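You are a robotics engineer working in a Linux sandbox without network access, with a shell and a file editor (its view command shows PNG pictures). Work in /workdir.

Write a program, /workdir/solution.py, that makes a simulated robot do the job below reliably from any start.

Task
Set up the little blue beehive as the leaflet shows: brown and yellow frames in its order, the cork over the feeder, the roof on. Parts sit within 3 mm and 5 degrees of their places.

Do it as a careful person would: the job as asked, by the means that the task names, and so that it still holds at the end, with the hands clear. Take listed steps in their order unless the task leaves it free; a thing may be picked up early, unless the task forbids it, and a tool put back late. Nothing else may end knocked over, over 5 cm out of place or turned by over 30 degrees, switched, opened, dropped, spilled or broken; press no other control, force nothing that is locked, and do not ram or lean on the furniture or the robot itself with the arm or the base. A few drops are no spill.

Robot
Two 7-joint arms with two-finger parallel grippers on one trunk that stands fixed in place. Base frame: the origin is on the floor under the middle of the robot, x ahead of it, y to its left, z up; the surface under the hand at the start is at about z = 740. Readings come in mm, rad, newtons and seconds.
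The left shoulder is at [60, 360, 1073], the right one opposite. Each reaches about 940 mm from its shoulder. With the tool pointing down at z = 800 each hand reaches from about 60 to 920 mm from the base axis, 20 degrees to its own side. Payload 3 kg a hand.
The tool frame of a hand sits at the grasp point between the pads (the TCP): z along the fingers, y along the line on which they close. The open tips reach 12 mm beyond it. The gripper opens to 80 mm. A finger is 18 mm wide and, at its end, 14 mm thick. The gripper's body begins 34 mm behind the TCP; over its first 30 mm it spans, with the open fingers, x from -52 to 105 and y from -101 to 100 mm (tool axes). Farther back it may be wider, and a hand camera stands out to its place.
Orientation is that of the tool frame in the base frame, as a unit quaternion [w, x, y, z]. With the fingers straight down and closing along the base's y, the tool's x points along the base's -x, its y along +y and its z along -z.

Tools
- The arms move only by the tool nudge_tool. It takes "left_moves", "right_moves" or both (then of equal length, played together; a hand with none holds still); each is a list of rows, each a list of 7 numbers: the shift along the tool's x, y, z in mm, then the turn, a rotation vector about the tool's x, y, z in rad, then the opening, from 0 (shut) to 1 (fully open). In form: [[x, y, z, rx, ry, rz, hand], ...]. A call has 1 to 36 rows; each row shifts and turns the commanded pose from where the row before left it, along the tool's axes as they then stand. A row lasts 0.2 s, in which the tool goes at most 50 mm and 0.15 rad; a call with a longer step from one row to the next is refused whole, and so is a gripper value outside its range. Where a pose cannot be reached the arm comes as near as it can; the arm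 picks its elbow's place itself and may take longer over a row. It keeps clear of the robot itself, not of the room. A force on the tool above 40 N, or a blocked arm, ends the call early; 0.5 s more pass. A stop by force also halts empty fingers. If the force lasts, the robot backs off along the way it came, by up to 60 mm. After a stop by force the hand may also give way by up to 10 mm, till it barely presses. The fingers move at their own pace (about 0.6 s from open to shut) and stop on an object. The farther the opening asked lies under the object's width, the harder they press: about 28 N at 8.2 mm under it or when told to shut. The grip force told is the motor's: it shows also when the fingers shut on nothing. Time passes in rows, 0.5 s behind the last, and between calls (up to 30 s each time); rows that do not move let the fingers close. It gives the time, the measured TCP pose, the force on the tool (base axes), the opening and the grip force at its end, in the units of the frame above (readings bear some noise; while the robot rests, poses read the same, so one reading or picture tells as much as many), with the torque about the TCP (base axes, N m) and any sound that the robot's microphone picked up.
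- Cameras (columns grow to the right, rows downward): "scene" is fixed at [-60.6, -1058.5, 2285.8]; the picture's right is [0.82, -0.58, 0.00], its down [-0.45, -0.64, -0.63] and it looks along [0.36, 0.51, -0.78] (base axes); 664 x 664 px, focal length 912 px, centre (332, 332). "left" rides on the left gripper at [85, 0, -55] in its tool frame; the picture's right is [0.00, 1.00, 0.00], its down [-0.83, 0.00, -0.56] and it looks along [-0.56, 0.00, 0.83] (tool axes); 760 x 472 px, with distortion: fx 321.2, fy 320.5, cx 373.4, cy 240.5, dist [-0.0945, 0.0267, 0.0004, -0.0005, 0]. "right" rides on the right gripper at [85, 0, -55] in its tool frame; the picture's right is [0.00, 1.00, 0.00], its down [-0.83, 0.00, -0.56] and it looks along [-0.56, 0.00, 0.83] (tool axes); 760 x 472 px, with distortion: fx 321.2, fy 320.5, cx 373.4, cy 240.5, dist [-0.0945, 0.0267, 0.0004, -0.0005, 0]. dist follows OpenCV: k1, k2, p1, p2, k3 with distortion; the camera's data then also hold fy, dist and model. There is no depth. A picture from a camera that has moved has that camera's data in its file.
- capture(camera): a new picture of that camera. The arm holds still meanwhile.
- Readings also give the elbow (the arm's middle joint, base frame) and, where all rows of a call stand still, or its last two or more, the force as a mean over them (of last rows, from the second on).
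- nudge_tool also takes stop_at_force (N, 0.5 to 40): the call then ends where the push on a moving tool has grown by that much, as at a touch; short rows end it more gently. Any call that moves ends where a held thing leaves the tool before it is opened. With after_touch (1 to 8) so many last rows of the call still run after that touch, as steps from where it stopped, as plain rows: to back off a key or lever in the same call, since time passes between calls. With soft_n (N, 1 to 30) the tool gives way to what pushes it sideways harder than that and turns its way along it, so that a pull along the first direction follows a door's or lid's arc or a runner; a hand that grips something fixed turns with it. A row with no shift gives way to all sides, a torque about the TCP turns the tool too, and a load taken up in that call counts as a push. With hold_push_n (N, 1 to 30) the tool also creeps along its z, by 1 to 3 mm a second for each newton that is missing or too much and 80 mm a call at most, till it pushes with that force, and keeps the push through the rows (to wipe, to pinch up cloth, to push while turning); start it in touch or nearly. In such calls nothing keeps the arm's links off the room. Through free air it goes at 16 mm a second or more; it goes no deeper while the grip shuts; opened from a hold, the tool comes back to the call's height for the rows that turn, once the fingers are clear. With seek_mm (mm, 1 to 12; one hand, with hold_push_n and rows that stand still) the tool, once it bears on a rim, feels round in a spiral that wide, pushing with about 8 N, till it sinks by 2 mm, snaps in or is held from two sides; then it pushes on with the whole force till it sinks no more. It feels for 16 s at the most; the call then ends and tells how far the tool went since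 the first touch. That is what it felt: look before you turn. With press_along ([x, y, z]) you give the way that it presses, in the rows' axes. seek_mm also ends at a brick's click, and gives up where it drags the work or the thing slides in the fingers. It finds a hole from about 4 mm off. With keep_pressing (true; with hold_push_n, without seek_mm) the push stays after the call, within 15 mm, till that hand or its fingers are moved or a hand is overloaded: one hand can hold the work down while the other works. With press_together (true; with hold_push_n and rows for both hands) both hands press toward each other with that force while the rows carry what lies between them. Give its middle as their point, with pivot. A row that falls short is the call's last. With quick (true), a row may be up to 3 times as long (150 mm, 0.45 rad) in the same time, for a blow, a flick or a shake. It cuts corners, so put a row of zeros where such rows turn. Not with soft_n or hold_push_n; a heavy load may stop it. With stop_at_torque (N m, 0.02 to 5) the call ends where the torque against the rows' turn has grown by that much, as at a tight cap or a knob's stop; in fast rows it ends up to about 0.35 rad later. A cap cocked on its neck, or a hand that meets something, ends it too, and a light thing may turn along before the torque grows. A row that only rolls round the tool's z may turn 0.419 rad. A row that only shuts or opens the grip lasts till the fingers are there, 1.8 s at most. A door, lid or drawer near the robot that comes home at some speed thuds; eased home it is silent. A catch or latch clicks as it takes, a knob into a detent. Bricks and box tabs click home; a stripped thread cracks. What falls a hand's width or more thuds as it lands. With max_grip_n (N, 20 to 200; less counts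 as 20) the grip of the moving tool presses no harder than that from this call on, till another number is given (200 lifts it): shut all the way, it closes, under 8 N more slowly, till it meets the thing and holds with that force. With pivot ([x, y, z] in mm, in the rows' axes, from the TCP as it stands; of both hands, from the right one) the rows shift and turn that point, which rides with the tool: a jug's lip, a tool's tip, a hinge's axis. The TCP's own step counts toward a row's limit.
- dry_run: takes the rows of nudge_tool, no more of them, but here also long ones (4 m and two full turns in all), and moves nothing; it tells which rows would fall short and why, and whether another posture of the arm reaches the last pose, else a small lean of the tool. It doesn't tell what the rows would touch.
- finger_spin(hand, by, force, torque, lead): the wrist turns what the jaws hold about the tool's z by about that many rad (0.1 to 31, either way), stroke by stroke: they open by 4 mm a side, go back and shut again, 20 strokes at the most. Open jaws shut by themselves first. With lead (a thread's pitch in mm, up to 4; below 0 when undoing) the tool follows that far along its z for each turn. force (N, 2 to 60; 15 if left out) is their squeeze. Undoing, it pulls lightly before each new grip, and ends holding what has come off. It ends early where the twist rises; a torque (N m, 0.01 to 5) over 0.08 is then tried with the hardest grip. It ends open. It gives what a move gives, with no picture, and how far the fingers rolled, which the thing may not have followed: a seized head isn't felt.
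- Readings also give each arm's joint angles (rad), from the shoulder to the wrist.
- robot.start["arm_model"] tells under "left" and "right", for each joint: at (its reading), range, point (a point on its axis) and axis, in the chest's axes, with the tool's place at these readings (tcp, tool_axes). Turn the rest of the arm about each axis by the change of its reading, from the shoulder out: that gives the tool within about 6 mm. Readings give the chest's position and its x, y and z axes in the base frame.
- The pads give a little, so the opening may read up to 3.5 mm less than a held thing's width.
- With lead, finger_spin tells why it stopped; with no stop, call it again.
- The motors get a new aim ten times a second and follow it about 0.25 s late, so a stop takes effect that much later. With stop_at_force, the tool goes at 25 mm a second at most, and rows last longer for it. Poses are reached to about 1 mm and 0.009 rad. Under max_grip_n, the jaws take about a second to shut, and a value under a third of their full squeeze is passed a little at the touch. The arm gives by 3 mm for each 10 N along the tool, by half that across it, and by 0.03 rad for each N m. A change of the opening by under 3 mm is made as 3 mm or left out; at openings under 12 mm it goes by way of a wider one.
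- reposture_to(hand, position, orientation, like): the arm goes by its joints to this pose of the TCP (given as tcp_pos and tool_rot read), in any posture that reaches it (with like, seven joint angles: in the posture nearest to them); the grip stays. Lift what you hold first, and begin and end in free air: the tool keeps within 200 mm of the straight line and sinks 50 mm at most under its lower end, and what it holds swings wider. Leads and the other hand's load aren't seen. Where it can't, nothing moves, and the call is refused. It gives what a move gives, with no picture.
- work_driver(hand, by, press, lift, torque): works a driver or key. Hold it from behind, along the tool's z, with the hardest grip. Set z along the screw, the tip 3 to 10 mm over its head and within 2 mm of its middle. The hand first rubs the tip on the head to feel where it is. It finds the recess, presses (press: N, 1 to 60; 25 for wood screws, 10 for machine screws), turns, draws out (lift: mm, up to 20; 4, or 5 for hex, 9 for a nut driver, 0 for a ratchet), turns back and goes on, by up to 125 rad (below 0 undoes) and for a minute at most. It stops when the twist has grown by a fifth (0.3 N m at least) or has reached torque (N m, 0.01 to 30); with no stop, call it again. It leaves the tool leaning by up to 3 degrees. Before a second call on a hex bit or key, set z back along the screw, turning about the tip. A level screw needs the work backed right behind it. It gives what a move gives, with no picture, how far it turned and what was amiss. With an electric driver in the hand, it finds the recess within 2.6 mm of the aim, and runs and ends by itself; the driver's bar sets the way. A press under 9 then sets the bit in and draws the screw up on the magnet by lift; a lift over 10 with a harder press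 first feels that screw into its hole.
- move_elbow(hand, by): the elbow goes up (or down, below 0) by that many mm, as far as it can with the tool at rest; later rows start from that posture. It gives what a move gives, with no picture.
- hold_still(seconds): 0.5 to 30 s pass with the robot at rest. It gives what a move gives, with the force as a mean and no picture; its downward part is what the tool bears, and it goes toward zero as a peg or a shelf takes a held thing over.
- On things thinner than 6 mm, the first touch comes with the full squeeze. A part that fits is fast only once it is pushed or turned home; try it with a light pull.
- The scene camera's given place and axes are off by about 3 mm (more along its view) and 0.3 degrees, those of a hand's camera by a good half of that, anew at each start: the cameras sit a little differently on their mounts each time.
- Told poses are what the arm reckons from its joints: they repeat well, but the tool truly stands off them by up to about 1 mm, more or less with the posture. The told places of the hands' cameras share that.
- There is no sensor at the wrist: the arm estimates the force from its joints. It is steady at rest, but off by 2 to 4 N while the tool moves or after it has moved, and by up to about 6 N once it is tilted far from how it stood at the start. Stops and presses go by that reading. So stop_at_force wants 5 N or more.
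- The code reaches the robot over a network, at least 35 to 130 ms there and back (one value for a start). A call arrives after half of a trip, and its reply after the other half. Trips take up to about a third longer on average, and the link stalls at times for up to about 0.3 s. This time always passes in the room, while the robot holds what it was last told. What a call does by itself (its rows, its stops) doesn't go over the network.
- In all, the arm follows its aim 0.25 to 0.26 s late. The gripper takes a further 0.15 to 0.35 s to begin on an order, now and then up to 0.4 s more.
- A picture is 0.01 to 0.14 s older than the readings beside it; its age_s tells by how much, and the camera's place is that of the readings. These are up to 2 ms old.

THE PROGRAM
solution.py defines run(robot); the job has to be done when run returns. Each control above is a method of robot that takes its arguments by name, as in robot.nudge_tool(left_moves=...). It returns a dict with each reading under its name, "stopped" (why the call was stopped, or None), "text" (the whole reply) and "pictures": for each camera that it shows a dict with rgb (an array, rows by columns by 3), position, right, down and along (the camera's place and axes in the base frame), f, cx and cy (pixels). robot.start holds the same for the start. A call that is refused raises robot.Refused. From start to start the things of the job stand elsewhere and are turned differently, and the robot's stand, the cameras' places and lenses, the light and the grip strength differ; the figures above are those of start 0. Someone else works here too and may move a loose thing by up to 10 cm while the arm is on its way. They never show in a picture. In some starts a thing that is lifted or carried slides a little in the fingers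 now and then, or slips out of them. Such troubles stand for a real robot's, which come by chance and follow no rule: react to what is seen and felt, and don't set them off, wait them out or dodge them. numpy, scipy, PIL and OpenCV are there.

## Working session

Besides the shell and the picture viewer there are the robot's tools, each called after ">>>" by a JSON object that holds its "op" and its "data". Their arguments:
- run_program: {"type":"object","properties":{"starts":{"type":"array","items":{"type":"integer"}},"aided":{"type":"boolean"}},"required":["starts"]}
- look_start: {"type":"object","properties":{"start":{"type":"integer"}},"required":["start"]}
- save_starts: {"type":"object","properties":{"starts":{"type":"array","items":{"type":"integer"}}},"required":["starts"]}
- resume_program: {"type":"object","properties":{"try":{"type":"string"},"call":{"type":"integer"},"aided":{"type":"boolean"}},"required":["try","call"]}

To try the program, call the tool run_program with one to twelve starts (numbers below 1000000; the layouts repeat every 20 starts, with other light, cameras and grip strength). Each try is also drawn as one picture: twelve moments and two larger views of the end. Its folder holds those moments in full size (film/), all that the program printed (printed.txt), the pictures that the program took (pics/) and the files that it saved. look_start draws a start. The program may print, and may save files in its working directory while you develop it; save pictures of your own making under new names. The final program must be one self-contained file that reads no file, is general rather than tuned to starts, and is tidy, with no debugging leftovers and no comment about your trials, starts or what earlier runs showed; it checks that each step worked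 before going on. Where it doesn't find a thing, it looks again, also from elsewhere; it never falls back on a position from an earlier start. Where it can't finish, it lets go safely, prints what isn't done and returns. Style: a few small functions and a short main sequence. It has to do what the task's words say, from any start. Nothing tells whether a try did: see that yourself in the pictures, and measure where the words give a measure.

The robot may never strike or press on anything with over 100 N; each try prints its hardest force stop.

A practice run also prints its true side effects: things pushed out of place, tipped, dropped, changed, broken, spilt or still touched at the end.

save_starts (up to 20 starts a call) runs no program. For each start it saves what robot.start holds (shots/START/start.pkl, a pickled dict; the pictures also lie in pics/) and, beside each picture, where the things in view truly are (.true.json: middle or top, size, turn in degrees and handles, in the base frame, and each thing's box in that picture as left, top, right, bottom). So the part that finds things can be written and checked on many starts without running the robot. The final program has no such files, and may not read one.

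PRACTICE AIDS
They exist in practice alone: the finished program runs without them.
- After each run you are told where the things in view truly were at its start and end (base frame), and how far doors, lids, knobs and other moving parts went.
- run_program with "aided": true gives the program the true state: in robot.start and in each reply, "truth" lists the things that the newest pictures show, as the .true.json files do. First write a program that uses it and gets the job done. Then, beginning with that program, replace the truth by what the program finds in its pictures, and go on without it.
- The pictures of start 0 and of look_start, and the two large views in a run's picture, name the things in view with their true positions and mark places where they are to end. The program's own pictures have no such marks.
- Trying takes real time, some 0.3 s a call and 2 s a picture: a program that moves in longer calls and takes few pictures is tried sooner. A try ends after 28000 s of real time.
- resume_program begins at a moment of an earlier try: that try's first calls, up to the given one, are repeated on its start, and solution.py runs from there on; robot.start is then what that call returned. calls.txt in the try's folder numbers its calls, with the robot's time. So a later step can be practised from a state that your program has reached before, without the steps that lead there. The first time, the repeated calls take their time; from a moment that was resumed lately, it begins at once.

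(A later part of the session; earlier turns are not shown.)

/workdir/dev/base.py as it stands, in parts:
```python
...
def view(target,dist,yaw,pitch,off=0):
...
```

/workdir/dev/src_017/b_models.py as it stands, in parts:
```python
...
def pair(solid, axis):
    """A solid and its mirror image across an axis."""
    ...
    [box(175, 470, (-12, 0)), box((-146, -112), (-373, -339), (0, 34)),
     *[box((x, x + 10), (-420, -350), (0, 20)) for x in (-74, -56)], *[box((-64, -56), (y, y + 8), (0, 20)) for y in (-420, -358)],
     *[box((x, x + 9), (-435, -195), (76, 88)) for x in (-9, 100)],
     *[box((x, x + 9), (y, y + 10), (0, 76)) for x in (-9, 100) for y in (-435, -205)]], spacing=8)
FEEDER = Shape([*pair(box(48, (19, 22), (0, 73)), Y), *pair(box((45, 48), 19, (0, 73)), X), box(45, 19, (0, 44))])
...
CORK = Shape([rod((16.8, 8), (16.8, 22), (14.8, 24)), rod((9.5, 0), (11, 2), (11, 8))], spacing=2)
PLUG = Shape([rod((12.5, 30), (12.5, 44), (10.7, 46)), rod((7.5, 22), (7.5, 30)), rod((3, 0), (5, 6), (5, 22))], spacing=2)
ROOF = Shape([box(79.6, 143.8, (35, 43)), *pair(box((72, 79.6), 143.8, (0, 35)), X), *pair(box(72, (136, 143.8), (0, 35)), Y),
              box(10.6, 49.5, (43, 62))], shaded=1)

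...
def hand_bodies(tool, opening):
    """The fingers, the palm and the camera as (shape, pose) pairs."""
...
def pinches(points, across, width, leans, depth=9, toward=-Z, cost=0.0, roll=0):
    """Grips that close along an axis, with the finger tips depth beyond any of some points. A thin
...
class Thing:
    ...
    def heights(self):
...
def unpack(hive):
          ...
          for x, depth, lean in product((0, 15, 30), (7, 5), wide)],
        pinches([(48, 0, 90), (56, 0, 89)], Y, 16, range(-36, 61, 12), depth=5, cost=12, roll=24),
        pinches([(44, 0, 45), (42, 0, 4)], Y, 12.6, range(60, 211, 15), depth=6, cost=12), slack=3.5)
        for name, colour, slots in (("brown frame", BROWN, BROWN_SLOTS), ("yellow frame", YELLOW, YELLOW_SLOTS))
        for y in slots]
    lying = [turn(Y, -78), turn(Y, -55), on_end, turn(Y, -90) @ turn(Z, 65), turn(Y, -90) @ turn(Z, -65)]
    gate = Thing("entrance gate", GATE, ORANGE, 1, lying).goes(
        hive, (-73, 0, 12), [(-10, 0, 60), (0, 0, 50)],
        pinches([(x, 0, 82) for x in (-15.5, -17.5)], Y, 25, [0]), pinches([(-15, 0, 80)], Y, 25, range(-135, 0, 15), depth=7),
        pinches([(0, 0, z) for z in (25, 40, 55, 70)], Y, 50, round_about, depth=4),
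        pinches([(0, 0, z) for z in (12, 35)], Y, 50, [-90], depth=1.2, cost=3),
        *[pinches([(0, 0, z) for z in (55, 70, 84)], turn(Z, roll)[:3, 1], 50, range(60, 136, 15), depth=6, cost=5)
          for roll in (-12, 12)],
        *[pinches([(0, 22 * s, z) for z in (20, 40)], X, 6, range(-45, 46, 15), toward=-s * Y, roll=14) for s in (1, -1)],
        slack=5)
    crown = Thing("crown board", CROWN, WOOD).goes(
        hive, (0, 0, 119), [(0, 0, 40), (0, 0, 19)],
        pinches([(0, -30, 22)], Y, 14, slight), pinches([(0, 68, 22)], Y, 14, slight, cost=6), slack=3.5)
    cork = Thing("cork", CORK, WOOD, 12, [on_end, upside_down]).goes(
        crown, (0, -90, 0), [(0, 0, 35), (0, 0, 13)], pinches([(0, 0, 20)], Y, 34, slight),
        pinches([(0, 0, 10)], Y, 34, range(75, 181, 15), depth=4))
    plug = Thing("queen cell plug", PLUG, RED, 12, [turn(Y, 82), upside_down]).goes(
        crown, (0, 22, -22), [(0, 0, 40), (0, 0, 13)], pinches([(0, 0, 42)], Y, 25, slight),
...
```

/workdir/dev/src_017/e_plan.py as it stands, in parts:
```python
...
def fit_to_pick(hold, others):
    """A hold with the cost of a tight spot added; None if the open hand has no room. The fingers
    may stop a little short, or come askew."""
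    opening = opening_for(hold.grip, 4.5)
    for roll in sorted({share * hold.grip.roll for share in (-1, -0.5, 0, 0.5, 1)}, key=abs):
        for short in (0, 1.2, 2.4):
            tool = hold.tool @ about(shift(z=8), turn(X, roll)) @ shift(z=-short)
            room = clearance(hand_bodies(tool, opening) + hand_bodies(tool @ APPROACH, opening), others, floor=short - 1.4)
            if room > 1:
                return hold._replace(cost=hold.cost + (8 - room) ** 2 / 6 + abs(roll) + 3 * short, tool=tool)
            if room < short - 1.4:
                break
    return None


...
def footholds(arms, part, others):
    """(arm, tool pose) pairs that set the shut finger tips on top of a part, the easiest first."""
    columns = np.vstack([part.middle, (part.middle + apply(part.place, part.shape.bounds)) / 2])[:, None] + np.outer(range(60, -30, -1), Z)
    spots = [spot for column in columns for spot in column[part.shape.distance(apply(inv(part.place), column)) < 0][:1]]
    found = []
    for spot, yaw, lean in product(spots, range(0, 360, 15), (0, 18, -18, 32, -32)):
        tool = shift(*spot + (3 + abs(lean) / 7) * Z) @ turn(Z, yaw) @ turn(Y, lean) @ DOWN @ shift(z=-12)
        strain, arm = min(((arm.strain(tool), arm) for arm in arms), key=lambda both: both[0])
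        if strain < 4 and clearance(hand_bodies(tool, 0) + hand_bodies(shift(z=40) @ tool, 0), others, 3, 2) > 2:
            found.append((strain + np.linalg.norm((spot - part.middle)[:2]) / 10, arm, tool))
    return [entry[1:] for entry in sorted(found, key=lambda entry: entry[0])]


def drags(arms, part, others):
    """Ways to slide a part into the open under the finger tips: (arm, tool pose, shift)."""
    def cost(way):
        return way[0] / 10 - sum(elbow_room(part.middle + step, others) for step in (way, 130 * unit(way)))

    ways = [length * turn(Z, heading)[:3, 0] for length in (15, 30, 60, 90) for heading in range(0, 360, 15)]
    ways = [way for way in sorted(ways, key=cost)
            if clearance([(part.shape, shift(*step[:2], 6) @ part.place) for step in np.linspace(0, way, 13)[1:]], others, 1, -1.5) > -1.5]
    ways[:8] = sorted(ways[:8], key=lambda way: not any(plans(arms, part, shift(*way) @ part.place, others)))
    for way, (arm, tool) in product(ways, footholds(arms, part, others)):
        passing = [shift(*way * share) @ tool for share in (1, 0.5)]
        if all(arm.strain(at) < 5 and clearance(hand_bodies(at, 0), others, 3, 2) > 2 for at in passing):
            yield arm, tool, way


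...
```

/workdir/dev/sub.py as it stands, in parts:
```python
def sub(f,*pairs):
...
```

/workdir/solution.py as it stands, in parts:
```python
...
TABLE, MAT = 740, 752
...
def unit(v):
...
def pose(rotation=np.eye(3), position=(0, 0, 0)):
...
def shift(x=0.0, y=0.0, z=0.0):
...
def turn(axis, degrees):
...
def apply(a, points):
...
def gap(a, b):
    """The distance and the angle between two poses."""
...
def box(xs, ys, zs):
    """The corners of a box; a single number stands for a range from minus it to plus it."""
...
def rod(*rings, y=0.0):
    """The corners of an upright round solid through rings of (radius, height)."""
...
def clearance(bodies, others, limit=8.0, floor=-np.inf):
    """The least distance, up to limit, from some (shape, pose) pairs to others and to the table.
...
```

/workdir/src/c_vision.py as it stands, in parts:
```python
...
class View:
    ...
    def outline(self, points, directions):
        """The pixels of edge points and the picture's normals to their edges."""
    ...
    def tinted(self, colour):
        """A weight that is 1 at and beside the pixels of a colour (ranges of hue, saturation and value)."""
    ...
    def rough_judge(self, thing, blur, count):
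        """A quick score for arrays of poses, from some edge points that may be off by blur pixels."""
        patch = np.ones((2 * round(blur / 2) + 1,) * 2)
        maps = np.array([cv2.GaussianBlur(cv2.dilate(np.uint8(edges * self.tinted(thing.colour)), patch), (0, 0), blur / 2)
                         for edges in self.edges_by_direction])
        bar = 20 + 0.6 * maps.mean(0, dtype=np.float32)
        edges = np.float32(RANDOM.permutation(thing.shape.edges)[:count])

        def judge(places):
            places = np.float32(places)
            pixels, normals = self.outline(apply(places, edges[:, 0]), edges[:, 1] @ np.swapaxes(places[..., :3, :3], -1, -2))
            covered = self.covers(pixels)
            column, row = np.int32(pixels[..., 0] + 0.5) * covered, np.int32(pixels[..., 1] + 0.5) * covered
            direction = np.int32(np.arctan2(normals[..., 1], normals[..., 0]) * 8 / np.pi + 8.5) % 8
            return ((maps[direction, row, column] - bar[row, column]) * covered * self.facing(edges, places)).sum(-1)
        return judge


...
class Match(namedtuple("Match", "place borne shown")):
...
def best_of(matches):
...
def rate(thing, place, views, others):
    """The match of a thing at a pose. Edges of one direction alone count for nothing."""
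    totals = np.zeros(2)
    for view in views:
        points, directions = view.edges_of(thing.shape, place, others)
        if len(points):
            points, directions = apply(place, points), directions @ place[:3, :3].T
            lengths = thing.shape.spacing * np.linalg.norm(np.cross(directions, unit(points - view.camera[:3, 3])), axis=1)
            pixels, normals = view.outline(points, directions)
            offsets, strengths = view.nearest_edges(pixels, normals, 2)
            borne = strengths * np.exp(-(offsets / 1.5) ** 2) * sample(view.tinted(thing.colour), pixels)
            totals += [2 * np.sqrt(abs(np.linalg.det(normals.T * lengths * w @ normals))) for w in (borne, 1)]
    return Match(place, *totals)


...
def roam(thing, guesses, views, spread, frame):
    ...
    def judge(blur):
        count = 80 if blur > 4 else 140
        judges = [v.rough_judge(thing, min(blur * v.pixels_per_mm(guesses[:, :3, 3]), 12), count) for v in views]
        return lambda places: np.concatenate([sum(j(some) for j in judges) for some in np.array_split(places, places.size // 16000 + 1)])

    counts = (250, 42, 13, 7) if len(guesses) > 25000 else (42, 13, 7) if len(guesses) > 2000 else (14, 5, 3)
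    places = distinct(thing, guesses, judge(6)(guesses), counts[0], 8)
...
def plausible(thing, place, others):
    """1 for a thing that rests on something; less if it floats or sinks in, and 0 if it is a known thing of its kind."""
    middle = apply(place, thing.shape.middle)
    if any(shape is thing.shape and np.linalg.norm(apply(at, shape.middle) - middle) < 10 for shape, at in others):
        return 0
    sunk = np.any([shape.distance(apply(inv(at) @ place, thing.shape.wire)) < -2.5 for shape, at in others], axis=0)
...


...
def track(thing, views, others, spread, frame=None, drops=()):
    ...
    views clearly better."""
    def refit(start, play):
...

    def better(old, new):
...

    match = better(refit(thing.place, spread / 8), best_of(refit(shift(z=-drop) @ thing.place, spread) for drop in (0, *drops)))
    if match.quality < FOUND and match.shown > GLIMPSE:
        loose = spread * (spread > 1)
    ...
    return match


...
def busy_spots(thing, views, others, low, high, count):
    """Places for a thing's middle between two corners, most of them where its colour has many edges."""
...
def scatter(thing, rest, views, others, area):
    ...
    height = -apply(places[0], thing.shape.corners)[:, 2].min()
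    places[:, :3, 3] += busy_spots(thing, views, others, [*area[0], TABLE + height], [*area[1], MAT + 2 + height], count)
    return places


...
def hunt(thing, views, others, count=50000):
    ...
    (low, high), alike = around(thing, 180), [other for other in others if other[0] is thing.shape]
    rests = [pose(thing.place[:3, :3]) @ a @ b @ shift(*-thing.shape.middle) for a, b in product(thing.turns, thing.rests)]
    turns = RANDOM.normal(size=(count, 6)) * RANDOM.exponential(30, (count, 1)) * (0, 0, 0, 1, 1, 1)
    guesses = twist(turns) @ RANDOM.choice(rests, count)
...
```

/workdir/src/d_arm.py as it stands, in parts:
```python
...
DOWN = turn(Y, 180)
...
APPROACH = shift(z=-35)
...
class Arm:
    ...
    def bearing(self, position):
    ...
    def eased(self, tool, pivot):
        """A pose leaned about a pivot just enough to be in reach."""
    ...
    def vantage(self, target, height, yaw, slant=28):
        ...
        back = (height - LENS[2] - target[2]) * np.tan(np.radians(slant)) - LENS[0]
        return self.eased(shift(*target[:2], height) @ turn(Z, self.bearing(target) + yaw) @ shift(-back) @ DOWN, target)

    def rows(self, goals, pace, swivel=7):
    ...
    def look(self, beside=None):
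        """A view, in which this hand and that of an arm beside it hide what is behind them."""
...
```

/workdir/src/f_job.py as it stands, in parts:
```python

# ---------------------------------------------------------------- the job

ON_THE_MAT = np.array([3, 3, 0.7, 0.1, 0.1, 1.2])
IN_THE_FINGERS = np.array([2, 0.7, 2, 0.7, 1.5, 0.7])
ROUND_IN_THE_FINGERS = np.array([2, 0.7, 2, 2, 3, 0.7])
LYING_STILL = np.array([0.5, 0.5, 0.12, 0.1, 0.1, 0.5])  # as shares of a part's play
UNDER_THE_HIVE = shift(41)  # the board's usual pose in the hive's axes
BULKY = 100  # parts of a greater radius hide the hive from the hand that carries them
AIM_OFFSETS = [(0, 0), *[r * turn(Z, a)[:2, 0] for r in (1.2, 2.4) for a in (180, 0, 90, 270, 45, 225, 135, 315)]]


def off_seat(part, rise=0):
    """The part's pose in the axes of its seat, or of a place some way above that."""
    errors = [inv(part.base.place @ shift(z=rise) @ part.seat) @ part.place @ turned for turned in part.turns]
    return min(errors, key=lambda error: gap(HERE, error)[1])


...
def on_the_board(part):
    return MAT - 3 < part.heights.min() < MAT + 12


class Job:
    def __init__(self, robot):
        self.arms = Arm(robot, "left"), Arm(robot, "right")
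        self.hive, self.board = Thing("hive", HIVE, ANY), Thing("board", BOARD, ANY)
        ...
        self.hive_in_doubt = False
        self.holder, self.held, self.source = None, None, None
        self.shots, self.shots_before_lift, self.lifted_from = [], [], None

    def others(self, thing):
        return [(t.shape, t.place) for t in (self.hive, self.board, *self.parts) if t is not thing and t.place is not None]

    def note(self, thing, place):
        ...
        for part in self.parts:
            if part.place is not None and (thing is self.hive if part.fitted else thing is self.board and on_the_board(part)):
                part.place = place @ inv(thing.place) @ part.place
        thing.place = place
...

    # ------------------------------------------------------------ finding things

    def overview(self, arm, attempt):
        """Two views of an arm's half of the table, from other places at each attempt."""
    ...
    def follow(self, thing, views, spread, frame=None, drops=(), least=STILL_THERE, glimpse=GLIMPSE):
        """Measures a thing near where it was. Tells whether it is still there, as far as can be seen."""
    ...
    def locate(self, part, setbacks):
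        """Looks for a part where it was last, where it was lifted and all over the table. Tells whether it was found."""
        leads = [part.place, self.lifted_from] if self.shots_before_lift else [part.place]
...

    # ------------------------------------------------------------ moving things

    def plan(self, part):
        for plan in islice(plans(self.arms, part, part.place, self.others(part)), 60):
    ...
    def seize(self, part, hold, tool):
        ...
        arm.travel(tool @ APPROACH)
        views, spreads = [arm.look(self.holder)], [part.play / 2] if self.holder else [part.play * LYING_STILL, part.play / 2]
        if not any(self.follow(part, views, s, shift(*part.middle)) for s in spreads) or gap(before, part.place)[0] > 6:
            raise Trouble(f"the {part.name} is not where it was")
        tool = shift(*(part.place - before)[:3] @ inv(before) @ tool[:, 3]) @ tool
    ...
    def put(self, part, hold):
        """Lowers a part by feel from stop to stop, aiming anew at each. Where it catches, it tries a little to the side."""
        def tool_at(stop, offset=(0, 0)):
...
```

```bash
cd /workdir/dev; python3 - <<'E'
from sub import sub
sub('b_models.py',
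('''     *[box((x, x + 10), (-420, -350), (0, 20)) for x in (-74, -56)], *[box((-64, -56), (y, y + 8), (0, 20)) for y in (-420, -358)],
''','''     *[box((x, x + 10), (-420, -350), (0, 20)) for x in (-74, -56)],
     *[box((-64, -56), (y, y + 8), (0, 20)) for y in (-420, -358)],
'''),
('''rod((7.5, 22), (7.5, 30)), rod((3, 0), (5, 6), (5, 22))], spacing=2)''','''rod((7.5, 22), (7.5, 30)),
              rod((3, 0), (5, 6), (5, 22))], spacing=2)'''),
('''X), *pair(box(72, (136, 143.8), (0, 35)), Y),
              box(10.6, 49.5, (43, 62))], shaded=1)''','''X),
              *pair(box(72, (136, 143.8), (0, 35)), Y), box(10.6, 49.5, (43, 62))], shaded=1)'''),
('''Y, 25, [0]), pinches([(-15, 0, 80)]''','''Y, 25, [0]),
        pinches([(-15, 0, 80)]'''),
('''toward=-s * Y, roll=14) for s in (1, -1)],
        slack=5)''','''toward=-s * Y, roll=14)
          for s in (1, -1)], slack=5)'''))
sub('c_vision.py',
('''        patch = np.ones((2 * round(blur / 2) + 1,) * 2)
        maps = np.array([cv2.GaussianBlur(cv2.dilate(np.uint8(edges * self.tinted(thing.colour)), patch), (0, 0), blur / 2)
''','''        patch, tint = np.ones((2 * round(blur / 2) + 1,) * 2), self.tinted(thing.colour)
        maps = np.array([cv2.GaussianBlur(cv2.dilate(np.uint8(edges * tint), patch), (0, 0), blur / 2)
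'''),
('''            pixels, normals = self.outline(apply(places, edges[:, 0]), edges[:, 1] @ np.swapaxes(places[..., :3, :3], -1, -2))
''','''            directions = edges[:, 1] @ np.swapaxes(places[..., :3, :3], -1, -2)
            pixels, normals = self.outline(apply(places, edges[:, 0]), directions)
'''),
('''            lengths = thing.shape.spacing * np.linalg.norm(np.cross(directions, unit(points - view.camera[:3, 3])), axis=1)
''','''            rays = unit(points - view.camera[:3, 3])
            lengths = thing.shape.spacing * np.linalg.norm(np.cross(directions, rays), axis=1)
'''),
('''        return lambda places: np.concatenate([sum(j(some) for j in judges) for some in np.array_split(places, places.size // 16000 + 1)])
''','''        return lambda places: np.concatenate(
            [sum(j(some) for j in judges) for some in np.array_split(places, places.size // 16000 + 1)])
'''),
('''"""1 for a thing that rests on something; less if it floats or sinks in, and 0 if it is a known thing of its kind."""''',
 '''"""1 for a thing that rests on something, less if it floats or sinks in, 0 if it is another of its kind."""'''),
('''    match = better(refit(thing.place, spread / 8), best_of(refit(shift(z=-drop) @ thing.place, spread) for drop in (0, *drops)))
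''','''    moved = best_of(refit(shift(z=-drop) @ thing.place, spread) for drop in (0, *drops))
    match = better(refit(thing.place, spread / 8), moved)
'''),
('''    places[:, :3, 3] += busy_spots(thing, views, others, [*area[0], TABLE + height], [*area[1], MAT + 2 + height], count)
''','''    low, high = [*area[0], TABLE + height], [*area[1], MAT + 2 + height]
    places[:, :3, 3] += busy_spots(thing, views, others, low, high, count)
'''),
('''    rests = [pose(thing.place[:3, :3]) @ a @ b @ shift(*-thing.shape.middle) for a, b in product(thing.turns, thing.rests)]
''','''    rests = [pose(thing.place[:3, :3]) @ turned @ rest @ shift(*-thing.shape.middle)
             for turned, rest in product(thing.turns, thing.rests)]
'''))
sub('d_arm.py',
('''        return self.eased(shift(*target[:2], height) @ turn(Z, self.bearing(target) + yaw) @ shift(-back) @ DOWN, target)
''','''        upright = shift(*target[:2], height) @ turn(Z, self.bearing(target) + yaw) @ shift(-back) @ DOWN
        return self.eased(upright, target)
'''))
sub('e_plan.py',
('''            room = clearance(hand_bodies(tool, opening) + hand_bodies(tool @ APPROACH, opening), others, floor=short - 1.4)
''','''            bodies = hand_bodies(tool, opening) + hand_bodies(tool @ APPROACH, opening)
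            room = clearance(bodies, others, floor=short - 1.4)
'''),
('''    columns = np.vstack([part.middle, (part.middle + apply(part.place, part.shape.bounds)) / 2])[:, None] + np.outer(range(60, -30, -1), Z)
''','''    points = np.vstack([part.middle, (part.middle + apply(part.place, part.shape.bounds)) / 2])
    columns = points[:, None] + np.outer(range(60, -30, -1), Z)
'''),
('''    ways = [length * turn(Z, heading)[:3, 0] for length in (15, 30, 60, 90) for heading in range(0, 360, 15)]
    ways = [way for way in sorted(ways, key=cost)
            if clearance([(part.shape, shift(*step[:2], 6) @ part.place) for step in np.linspace(0, way, 13)[1:]], others, 1, -1.5) > -1.5]
''','''    def clear(way):
        passing = [(part.shape, shift(*step[:2], 6) @ part.place) for step in np.linspace(0, way, 13)[1:]]
        return clearance(passing, others, 1, -1.5) > -1.5

    ways = [length * turn(Z, heading)[:3, 0] for length in (15, 30, 60, 90) for heading in range(0, 360, 15)]
    ways = sorted(filter(clear, ways), key=cost)
'''))
sub('f_job.py',
('''# ---------------------------------------------------------------- the job
''','''# ---------------------------------------------------------------- finding things
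'''),
('''ON_THE_MAT = np.array([3, 3, 0.7, 0.1, 0.1, 1.2])
IN_THE_FINGERS = np.array([2, 0.7, 2, 0.7, 1.5, 0.7])
ROUND_IN_THE_FINGERS = np.array([2, 0.7, 2, 2, 3, 0.7])
LYING_STILL = np.array([0.5, 0.5, 0.12, 0.1, 0.1, 0.5])  # as shares of a part's play
''','''ON_THE_MAT = np.array([3, 3, 0.7, 0.1, 0.1, 1.2])  # the spread of a pose: three shifts, three turns
'''),
('''AIM_OFFSETS = [(0, 0), *[r * turn(Z, a)[:2, 0] for r in (1.2, 2.4) for a in (180, 0, 90, 270, 45, 225, 135, 315)]]
''',''),
('''class Job:
    def __init__(self, robot):
''','''class Bench:
    """The arms and the things on the table, as they were last seen."""

    def __init__(self, robot):
'''),
('''        self.holder, self.held, self.source = None, None, None
''',''),
('''        return [(t.shape, t.place) for t in (self.hive, self.board, *self.parts) if t is not thing and t.place is not None]
''','''        things = self.hive, self.board, *self.parts
        return [(other.shape, other.place) for other in things if other is not thing and other.place is not None]
'''),
('''            if part.place is not None and (thing is self.hive if part.fitted else thing is self.board and on_the_board(part)):
''','''            if thing is (self.hive if part.fitted else self.board if on_the_board(part) else None):
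'''),
('''    return MAT - 3 < part.heights.min() < MAT + 12''','''    return part.place is not None and MAT - 3 < part.heights.min() < MAT + 12'''),
('''    # ------------------------------------------------------------ finding things

''',''),
('''"""Looks for a part where it was last, where it was lifted and all over the table. Tells whether it was found."""''',
 '''"""Looks for a part where it was last, where it was lifted and all over the table; tells if it was found."""'''),
('''    # ------------------------------------------------------------ moving things

''','''
# ---------------------------------------------------------------- the job

IN_THE_FINGERS = np.array([2, 0.7, 2, 0.7, 1.5, 0.7])
ROUND_IN_THE_FINGERS = np.array([2, 0.7, 2, 2, 3, 0.7])
LYING_STILL = np.array([0.5, 0.5, 0.12, 0.1, 0.1, 0.5])  # as shares of a part's play
AIM_OFFSETS = [(0, 0), *[r * turn(Z, a)[:2, 0] for r in (1.2, 2.4) for a in (180, 0, 90, 270, 45, 225, 135, 315)]]


class Job(Bench):
    """Moves the parts. The holder is the arm that has one, held is its pose in that hand's axes,
    and the source is where it can be laid back."""

    holder = held = source = None

'''),
('''        views, spreads = [arm.look(self.holder)], [part.play / 2] if self.holder else [part.play * LYING_STILL, part.play / 2]
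        if not any(self.follow(part, views, s, shift(*part.middle)) for s in spreads) or gap(before, part.place)[0] > 6:
''','''        views, shares = [arm.look(self.holder)], [0.5] if self.holder else [LYING_STILL, 0.5]
        there = any(self.follow(part, views, share * part.play, shift(*part.middle)) for share in shares)
        if not there or gap(before, part.place)[0] > 6:
'''),
('''"""Lowers a part by feel from stop to stop, aiming anew at each. Where it catches, it tries a little to the side."""''',
 '''"""Lowers a part by feel from stop to stop, aiming anew at each, and a little aside where it catches."""'''))
E
cd ../src; awk 'length>120{print FILENAME":"FNR": "$0}' *.py; cd ../dev; sh build.sh final; python3 - <<'E'
# unused names / undefined names
import ast,builtins,re
s=open('/workdir/solution.py').read(); t=ast.parse(s)
defs=[n.name for n in ast.walk(t) if isinstance(n,(ast.FunctionDef,ast.ClassDef))]+[x.id for n in t.body if isinstance(n,ast.Assign) for tg in n.targets for x in ast.walk(tg) if isinstance(x,ast.Name)]+[a.asname or a.name for n in t.body if isinstance(n,(ast.Import,ast.ImportFrom)) for a in n.names]
print('unused',[d for d in set(defs) if len(re.findall(r'\b'+d+r'\b',s))<2])
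bound={x.id for x in ast.walk(t) if isinstance(x,ast.Name) and isinstance(x.ctx,ast.Store)}|{a.arg for a in ast.walk(t) if isinstance(a,ast.arg)}|set(defs)|set(dir(builtins))|{h.name for h in ast.walk(t) if isinstance(h,ast.ExceptHandler)}
print('undefined',{x.id for x in ast.walk(t) if isinstance(x,ast.Name)}-bound)
print(re.findall(r'.*(?:truth|open\(|pickle|start \d|trial|debug).*',s))
E
sed -n '/^class Bench/,/def overview/p;/def sits/,/def lift/p' ../solution.py
```

```text
1341 solution.py
unused ['run']
undefined set()
[]
class Bench:
    """The arms and the things on the table, as they were last seen."""

    def __init__(self, robot):
        self.arms = Arm(robot, "left"), Arm(robot, "right")
        self.hive, self.board = Thing("hive", HIVE, ANY), Thing("board", BOARD, ANY)
        self.parts = unpack(self.hive)
        self.hive_in_doubt = False
        self.shots, self.shots_before_lift, self.lifted_from = [], [], None

    def others(self, thing):
        things = self.hive, self.board, *self.parts
        return [(other.shape, other.place) for other in things if other is not thing and other.place is not None]

    def note(self, thing, place):
        """Notes where a thing is; what is fitted to the hive or lies on the board goes with it."""
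        for part in self.parts:
            if thing is (self.hive if part.fitted else self.board if on_the_board(part) else None):
                part.place = place @ inv(thing.place) @ part.place
        thing.place = place

    def use(self, arm):
        """Sends the other arm out of the way."""
        for other in self.arms:
            if other is not arm and not other.parked:
                other.travel(other.home)
        return arm

    def overview(self, arm, attempt):
    def sits(self, part):
        """Looks whether a part that was let go is in its seat."""
        match = track(part, self.look_at(part), self.others(part), part.play / 2)
        if match.quality > STILL_THERE:
            part.place = match.place
        return match.quality > STILL_THERE and seated(part)


# ---------------------------------------------------------------- the job

IN_THE_FINGERS = np.array([2, 0.7, 2, 0.7, 1.5, 0.7])
ROUND_IN_THE_FINGERS = np.array([2, 0.7, 2, 2, 3, 0.7])
LYING_STILL = np.array([0.5, 0.5, 0.12, 0.1, 0.1, 0.5])  # as shares of a part's play
AIM_OFFSETS = [(0, 0), *[r * turn(Z, a)[:2, 0] for r in (1.2, 2.4) for a in (180, 0, 90, 270, 45, 225, 135, 315)]]


class Job(Bench):
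    """Moves the parts. The holder is the arm that has one, held is its pose in that hand's axes,
    and the source is where it can be laid back."""

    holder = held = source = None

    def plan(self, part):
        for plan in islice(plans(self.arms, part, part.place, self.others(part)), 60):
            poses = [(plan.pick.arm, plan.pick.tool), (plan.put.arm, plan.put.tool)]
            if plan.relay:
                poses += [(plan.pick.arm, giving_pose(plan)), (plan.put.arm, plan.relay.tool)]
            if all(self.use(arm).reaches(tool) for arm, tool in poses):
                return plan
        return None

    def seize(self, part, hold, tool):
        """Takes a last look from close by and shuts the fingers on a part."""
        arm, before = hold.arm, part.place
        arm.opening = opening_for(hold.grip, 4.5)
        arm.travel(tool @ APPROACH)
        views, shares = [arm.look(self.holder)], [0.5] if self.holder else [LYING_STILL, 0.5]
        there = any(self.follow(part, views, share * part.play, shift(*part.middle)) for share in shares)
        if not there or gap(before, part.place)[0] > 6:
            raise Trouble(f"the {part.name} is not where it was")
        tool = shift(*(part.place - before)[:3] @ inv(before) @ tool[:, 3]) @ tool
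        arm.move(tool @ APPROACH, tool, touch=12)
        if gap(arm.tool, tool)[0] > (3 if arm.reading["stopped"] else 6):
            raise Trouble(f"the fingers met something beside the {part.name}")
        arm.grip(0)
        if arm.width < 1 or not -5 < arm.width - hold.grip.width < 4:
            raise Trouble(f"the fingers missed the {part.name}")
        askew = untwist(inv(arm.tool) @ part.place @ hold.turned @ hold.grip.pose)
        self.holder, self.held = arm, twist(askew * (IN_THE_FINGERS > 1)) @ inv(hold.grip.pose)

    def lift(self, part, pick):
```

```bash
cd /workdir && wc -l solution.py && python3 -m py_compile solution.py && echo ok && ls runs | tail -15 && cp solution.py dev/solution_clean_1.py
```

```text
1341 solution.py
ok
017_start43
017_start44
017_start45
017_start46
017_start47
017_start48
017_start49
018_start0
018_start1
018_start10
018_start13
018_start2
018_start4
018_start6
018_start7
```

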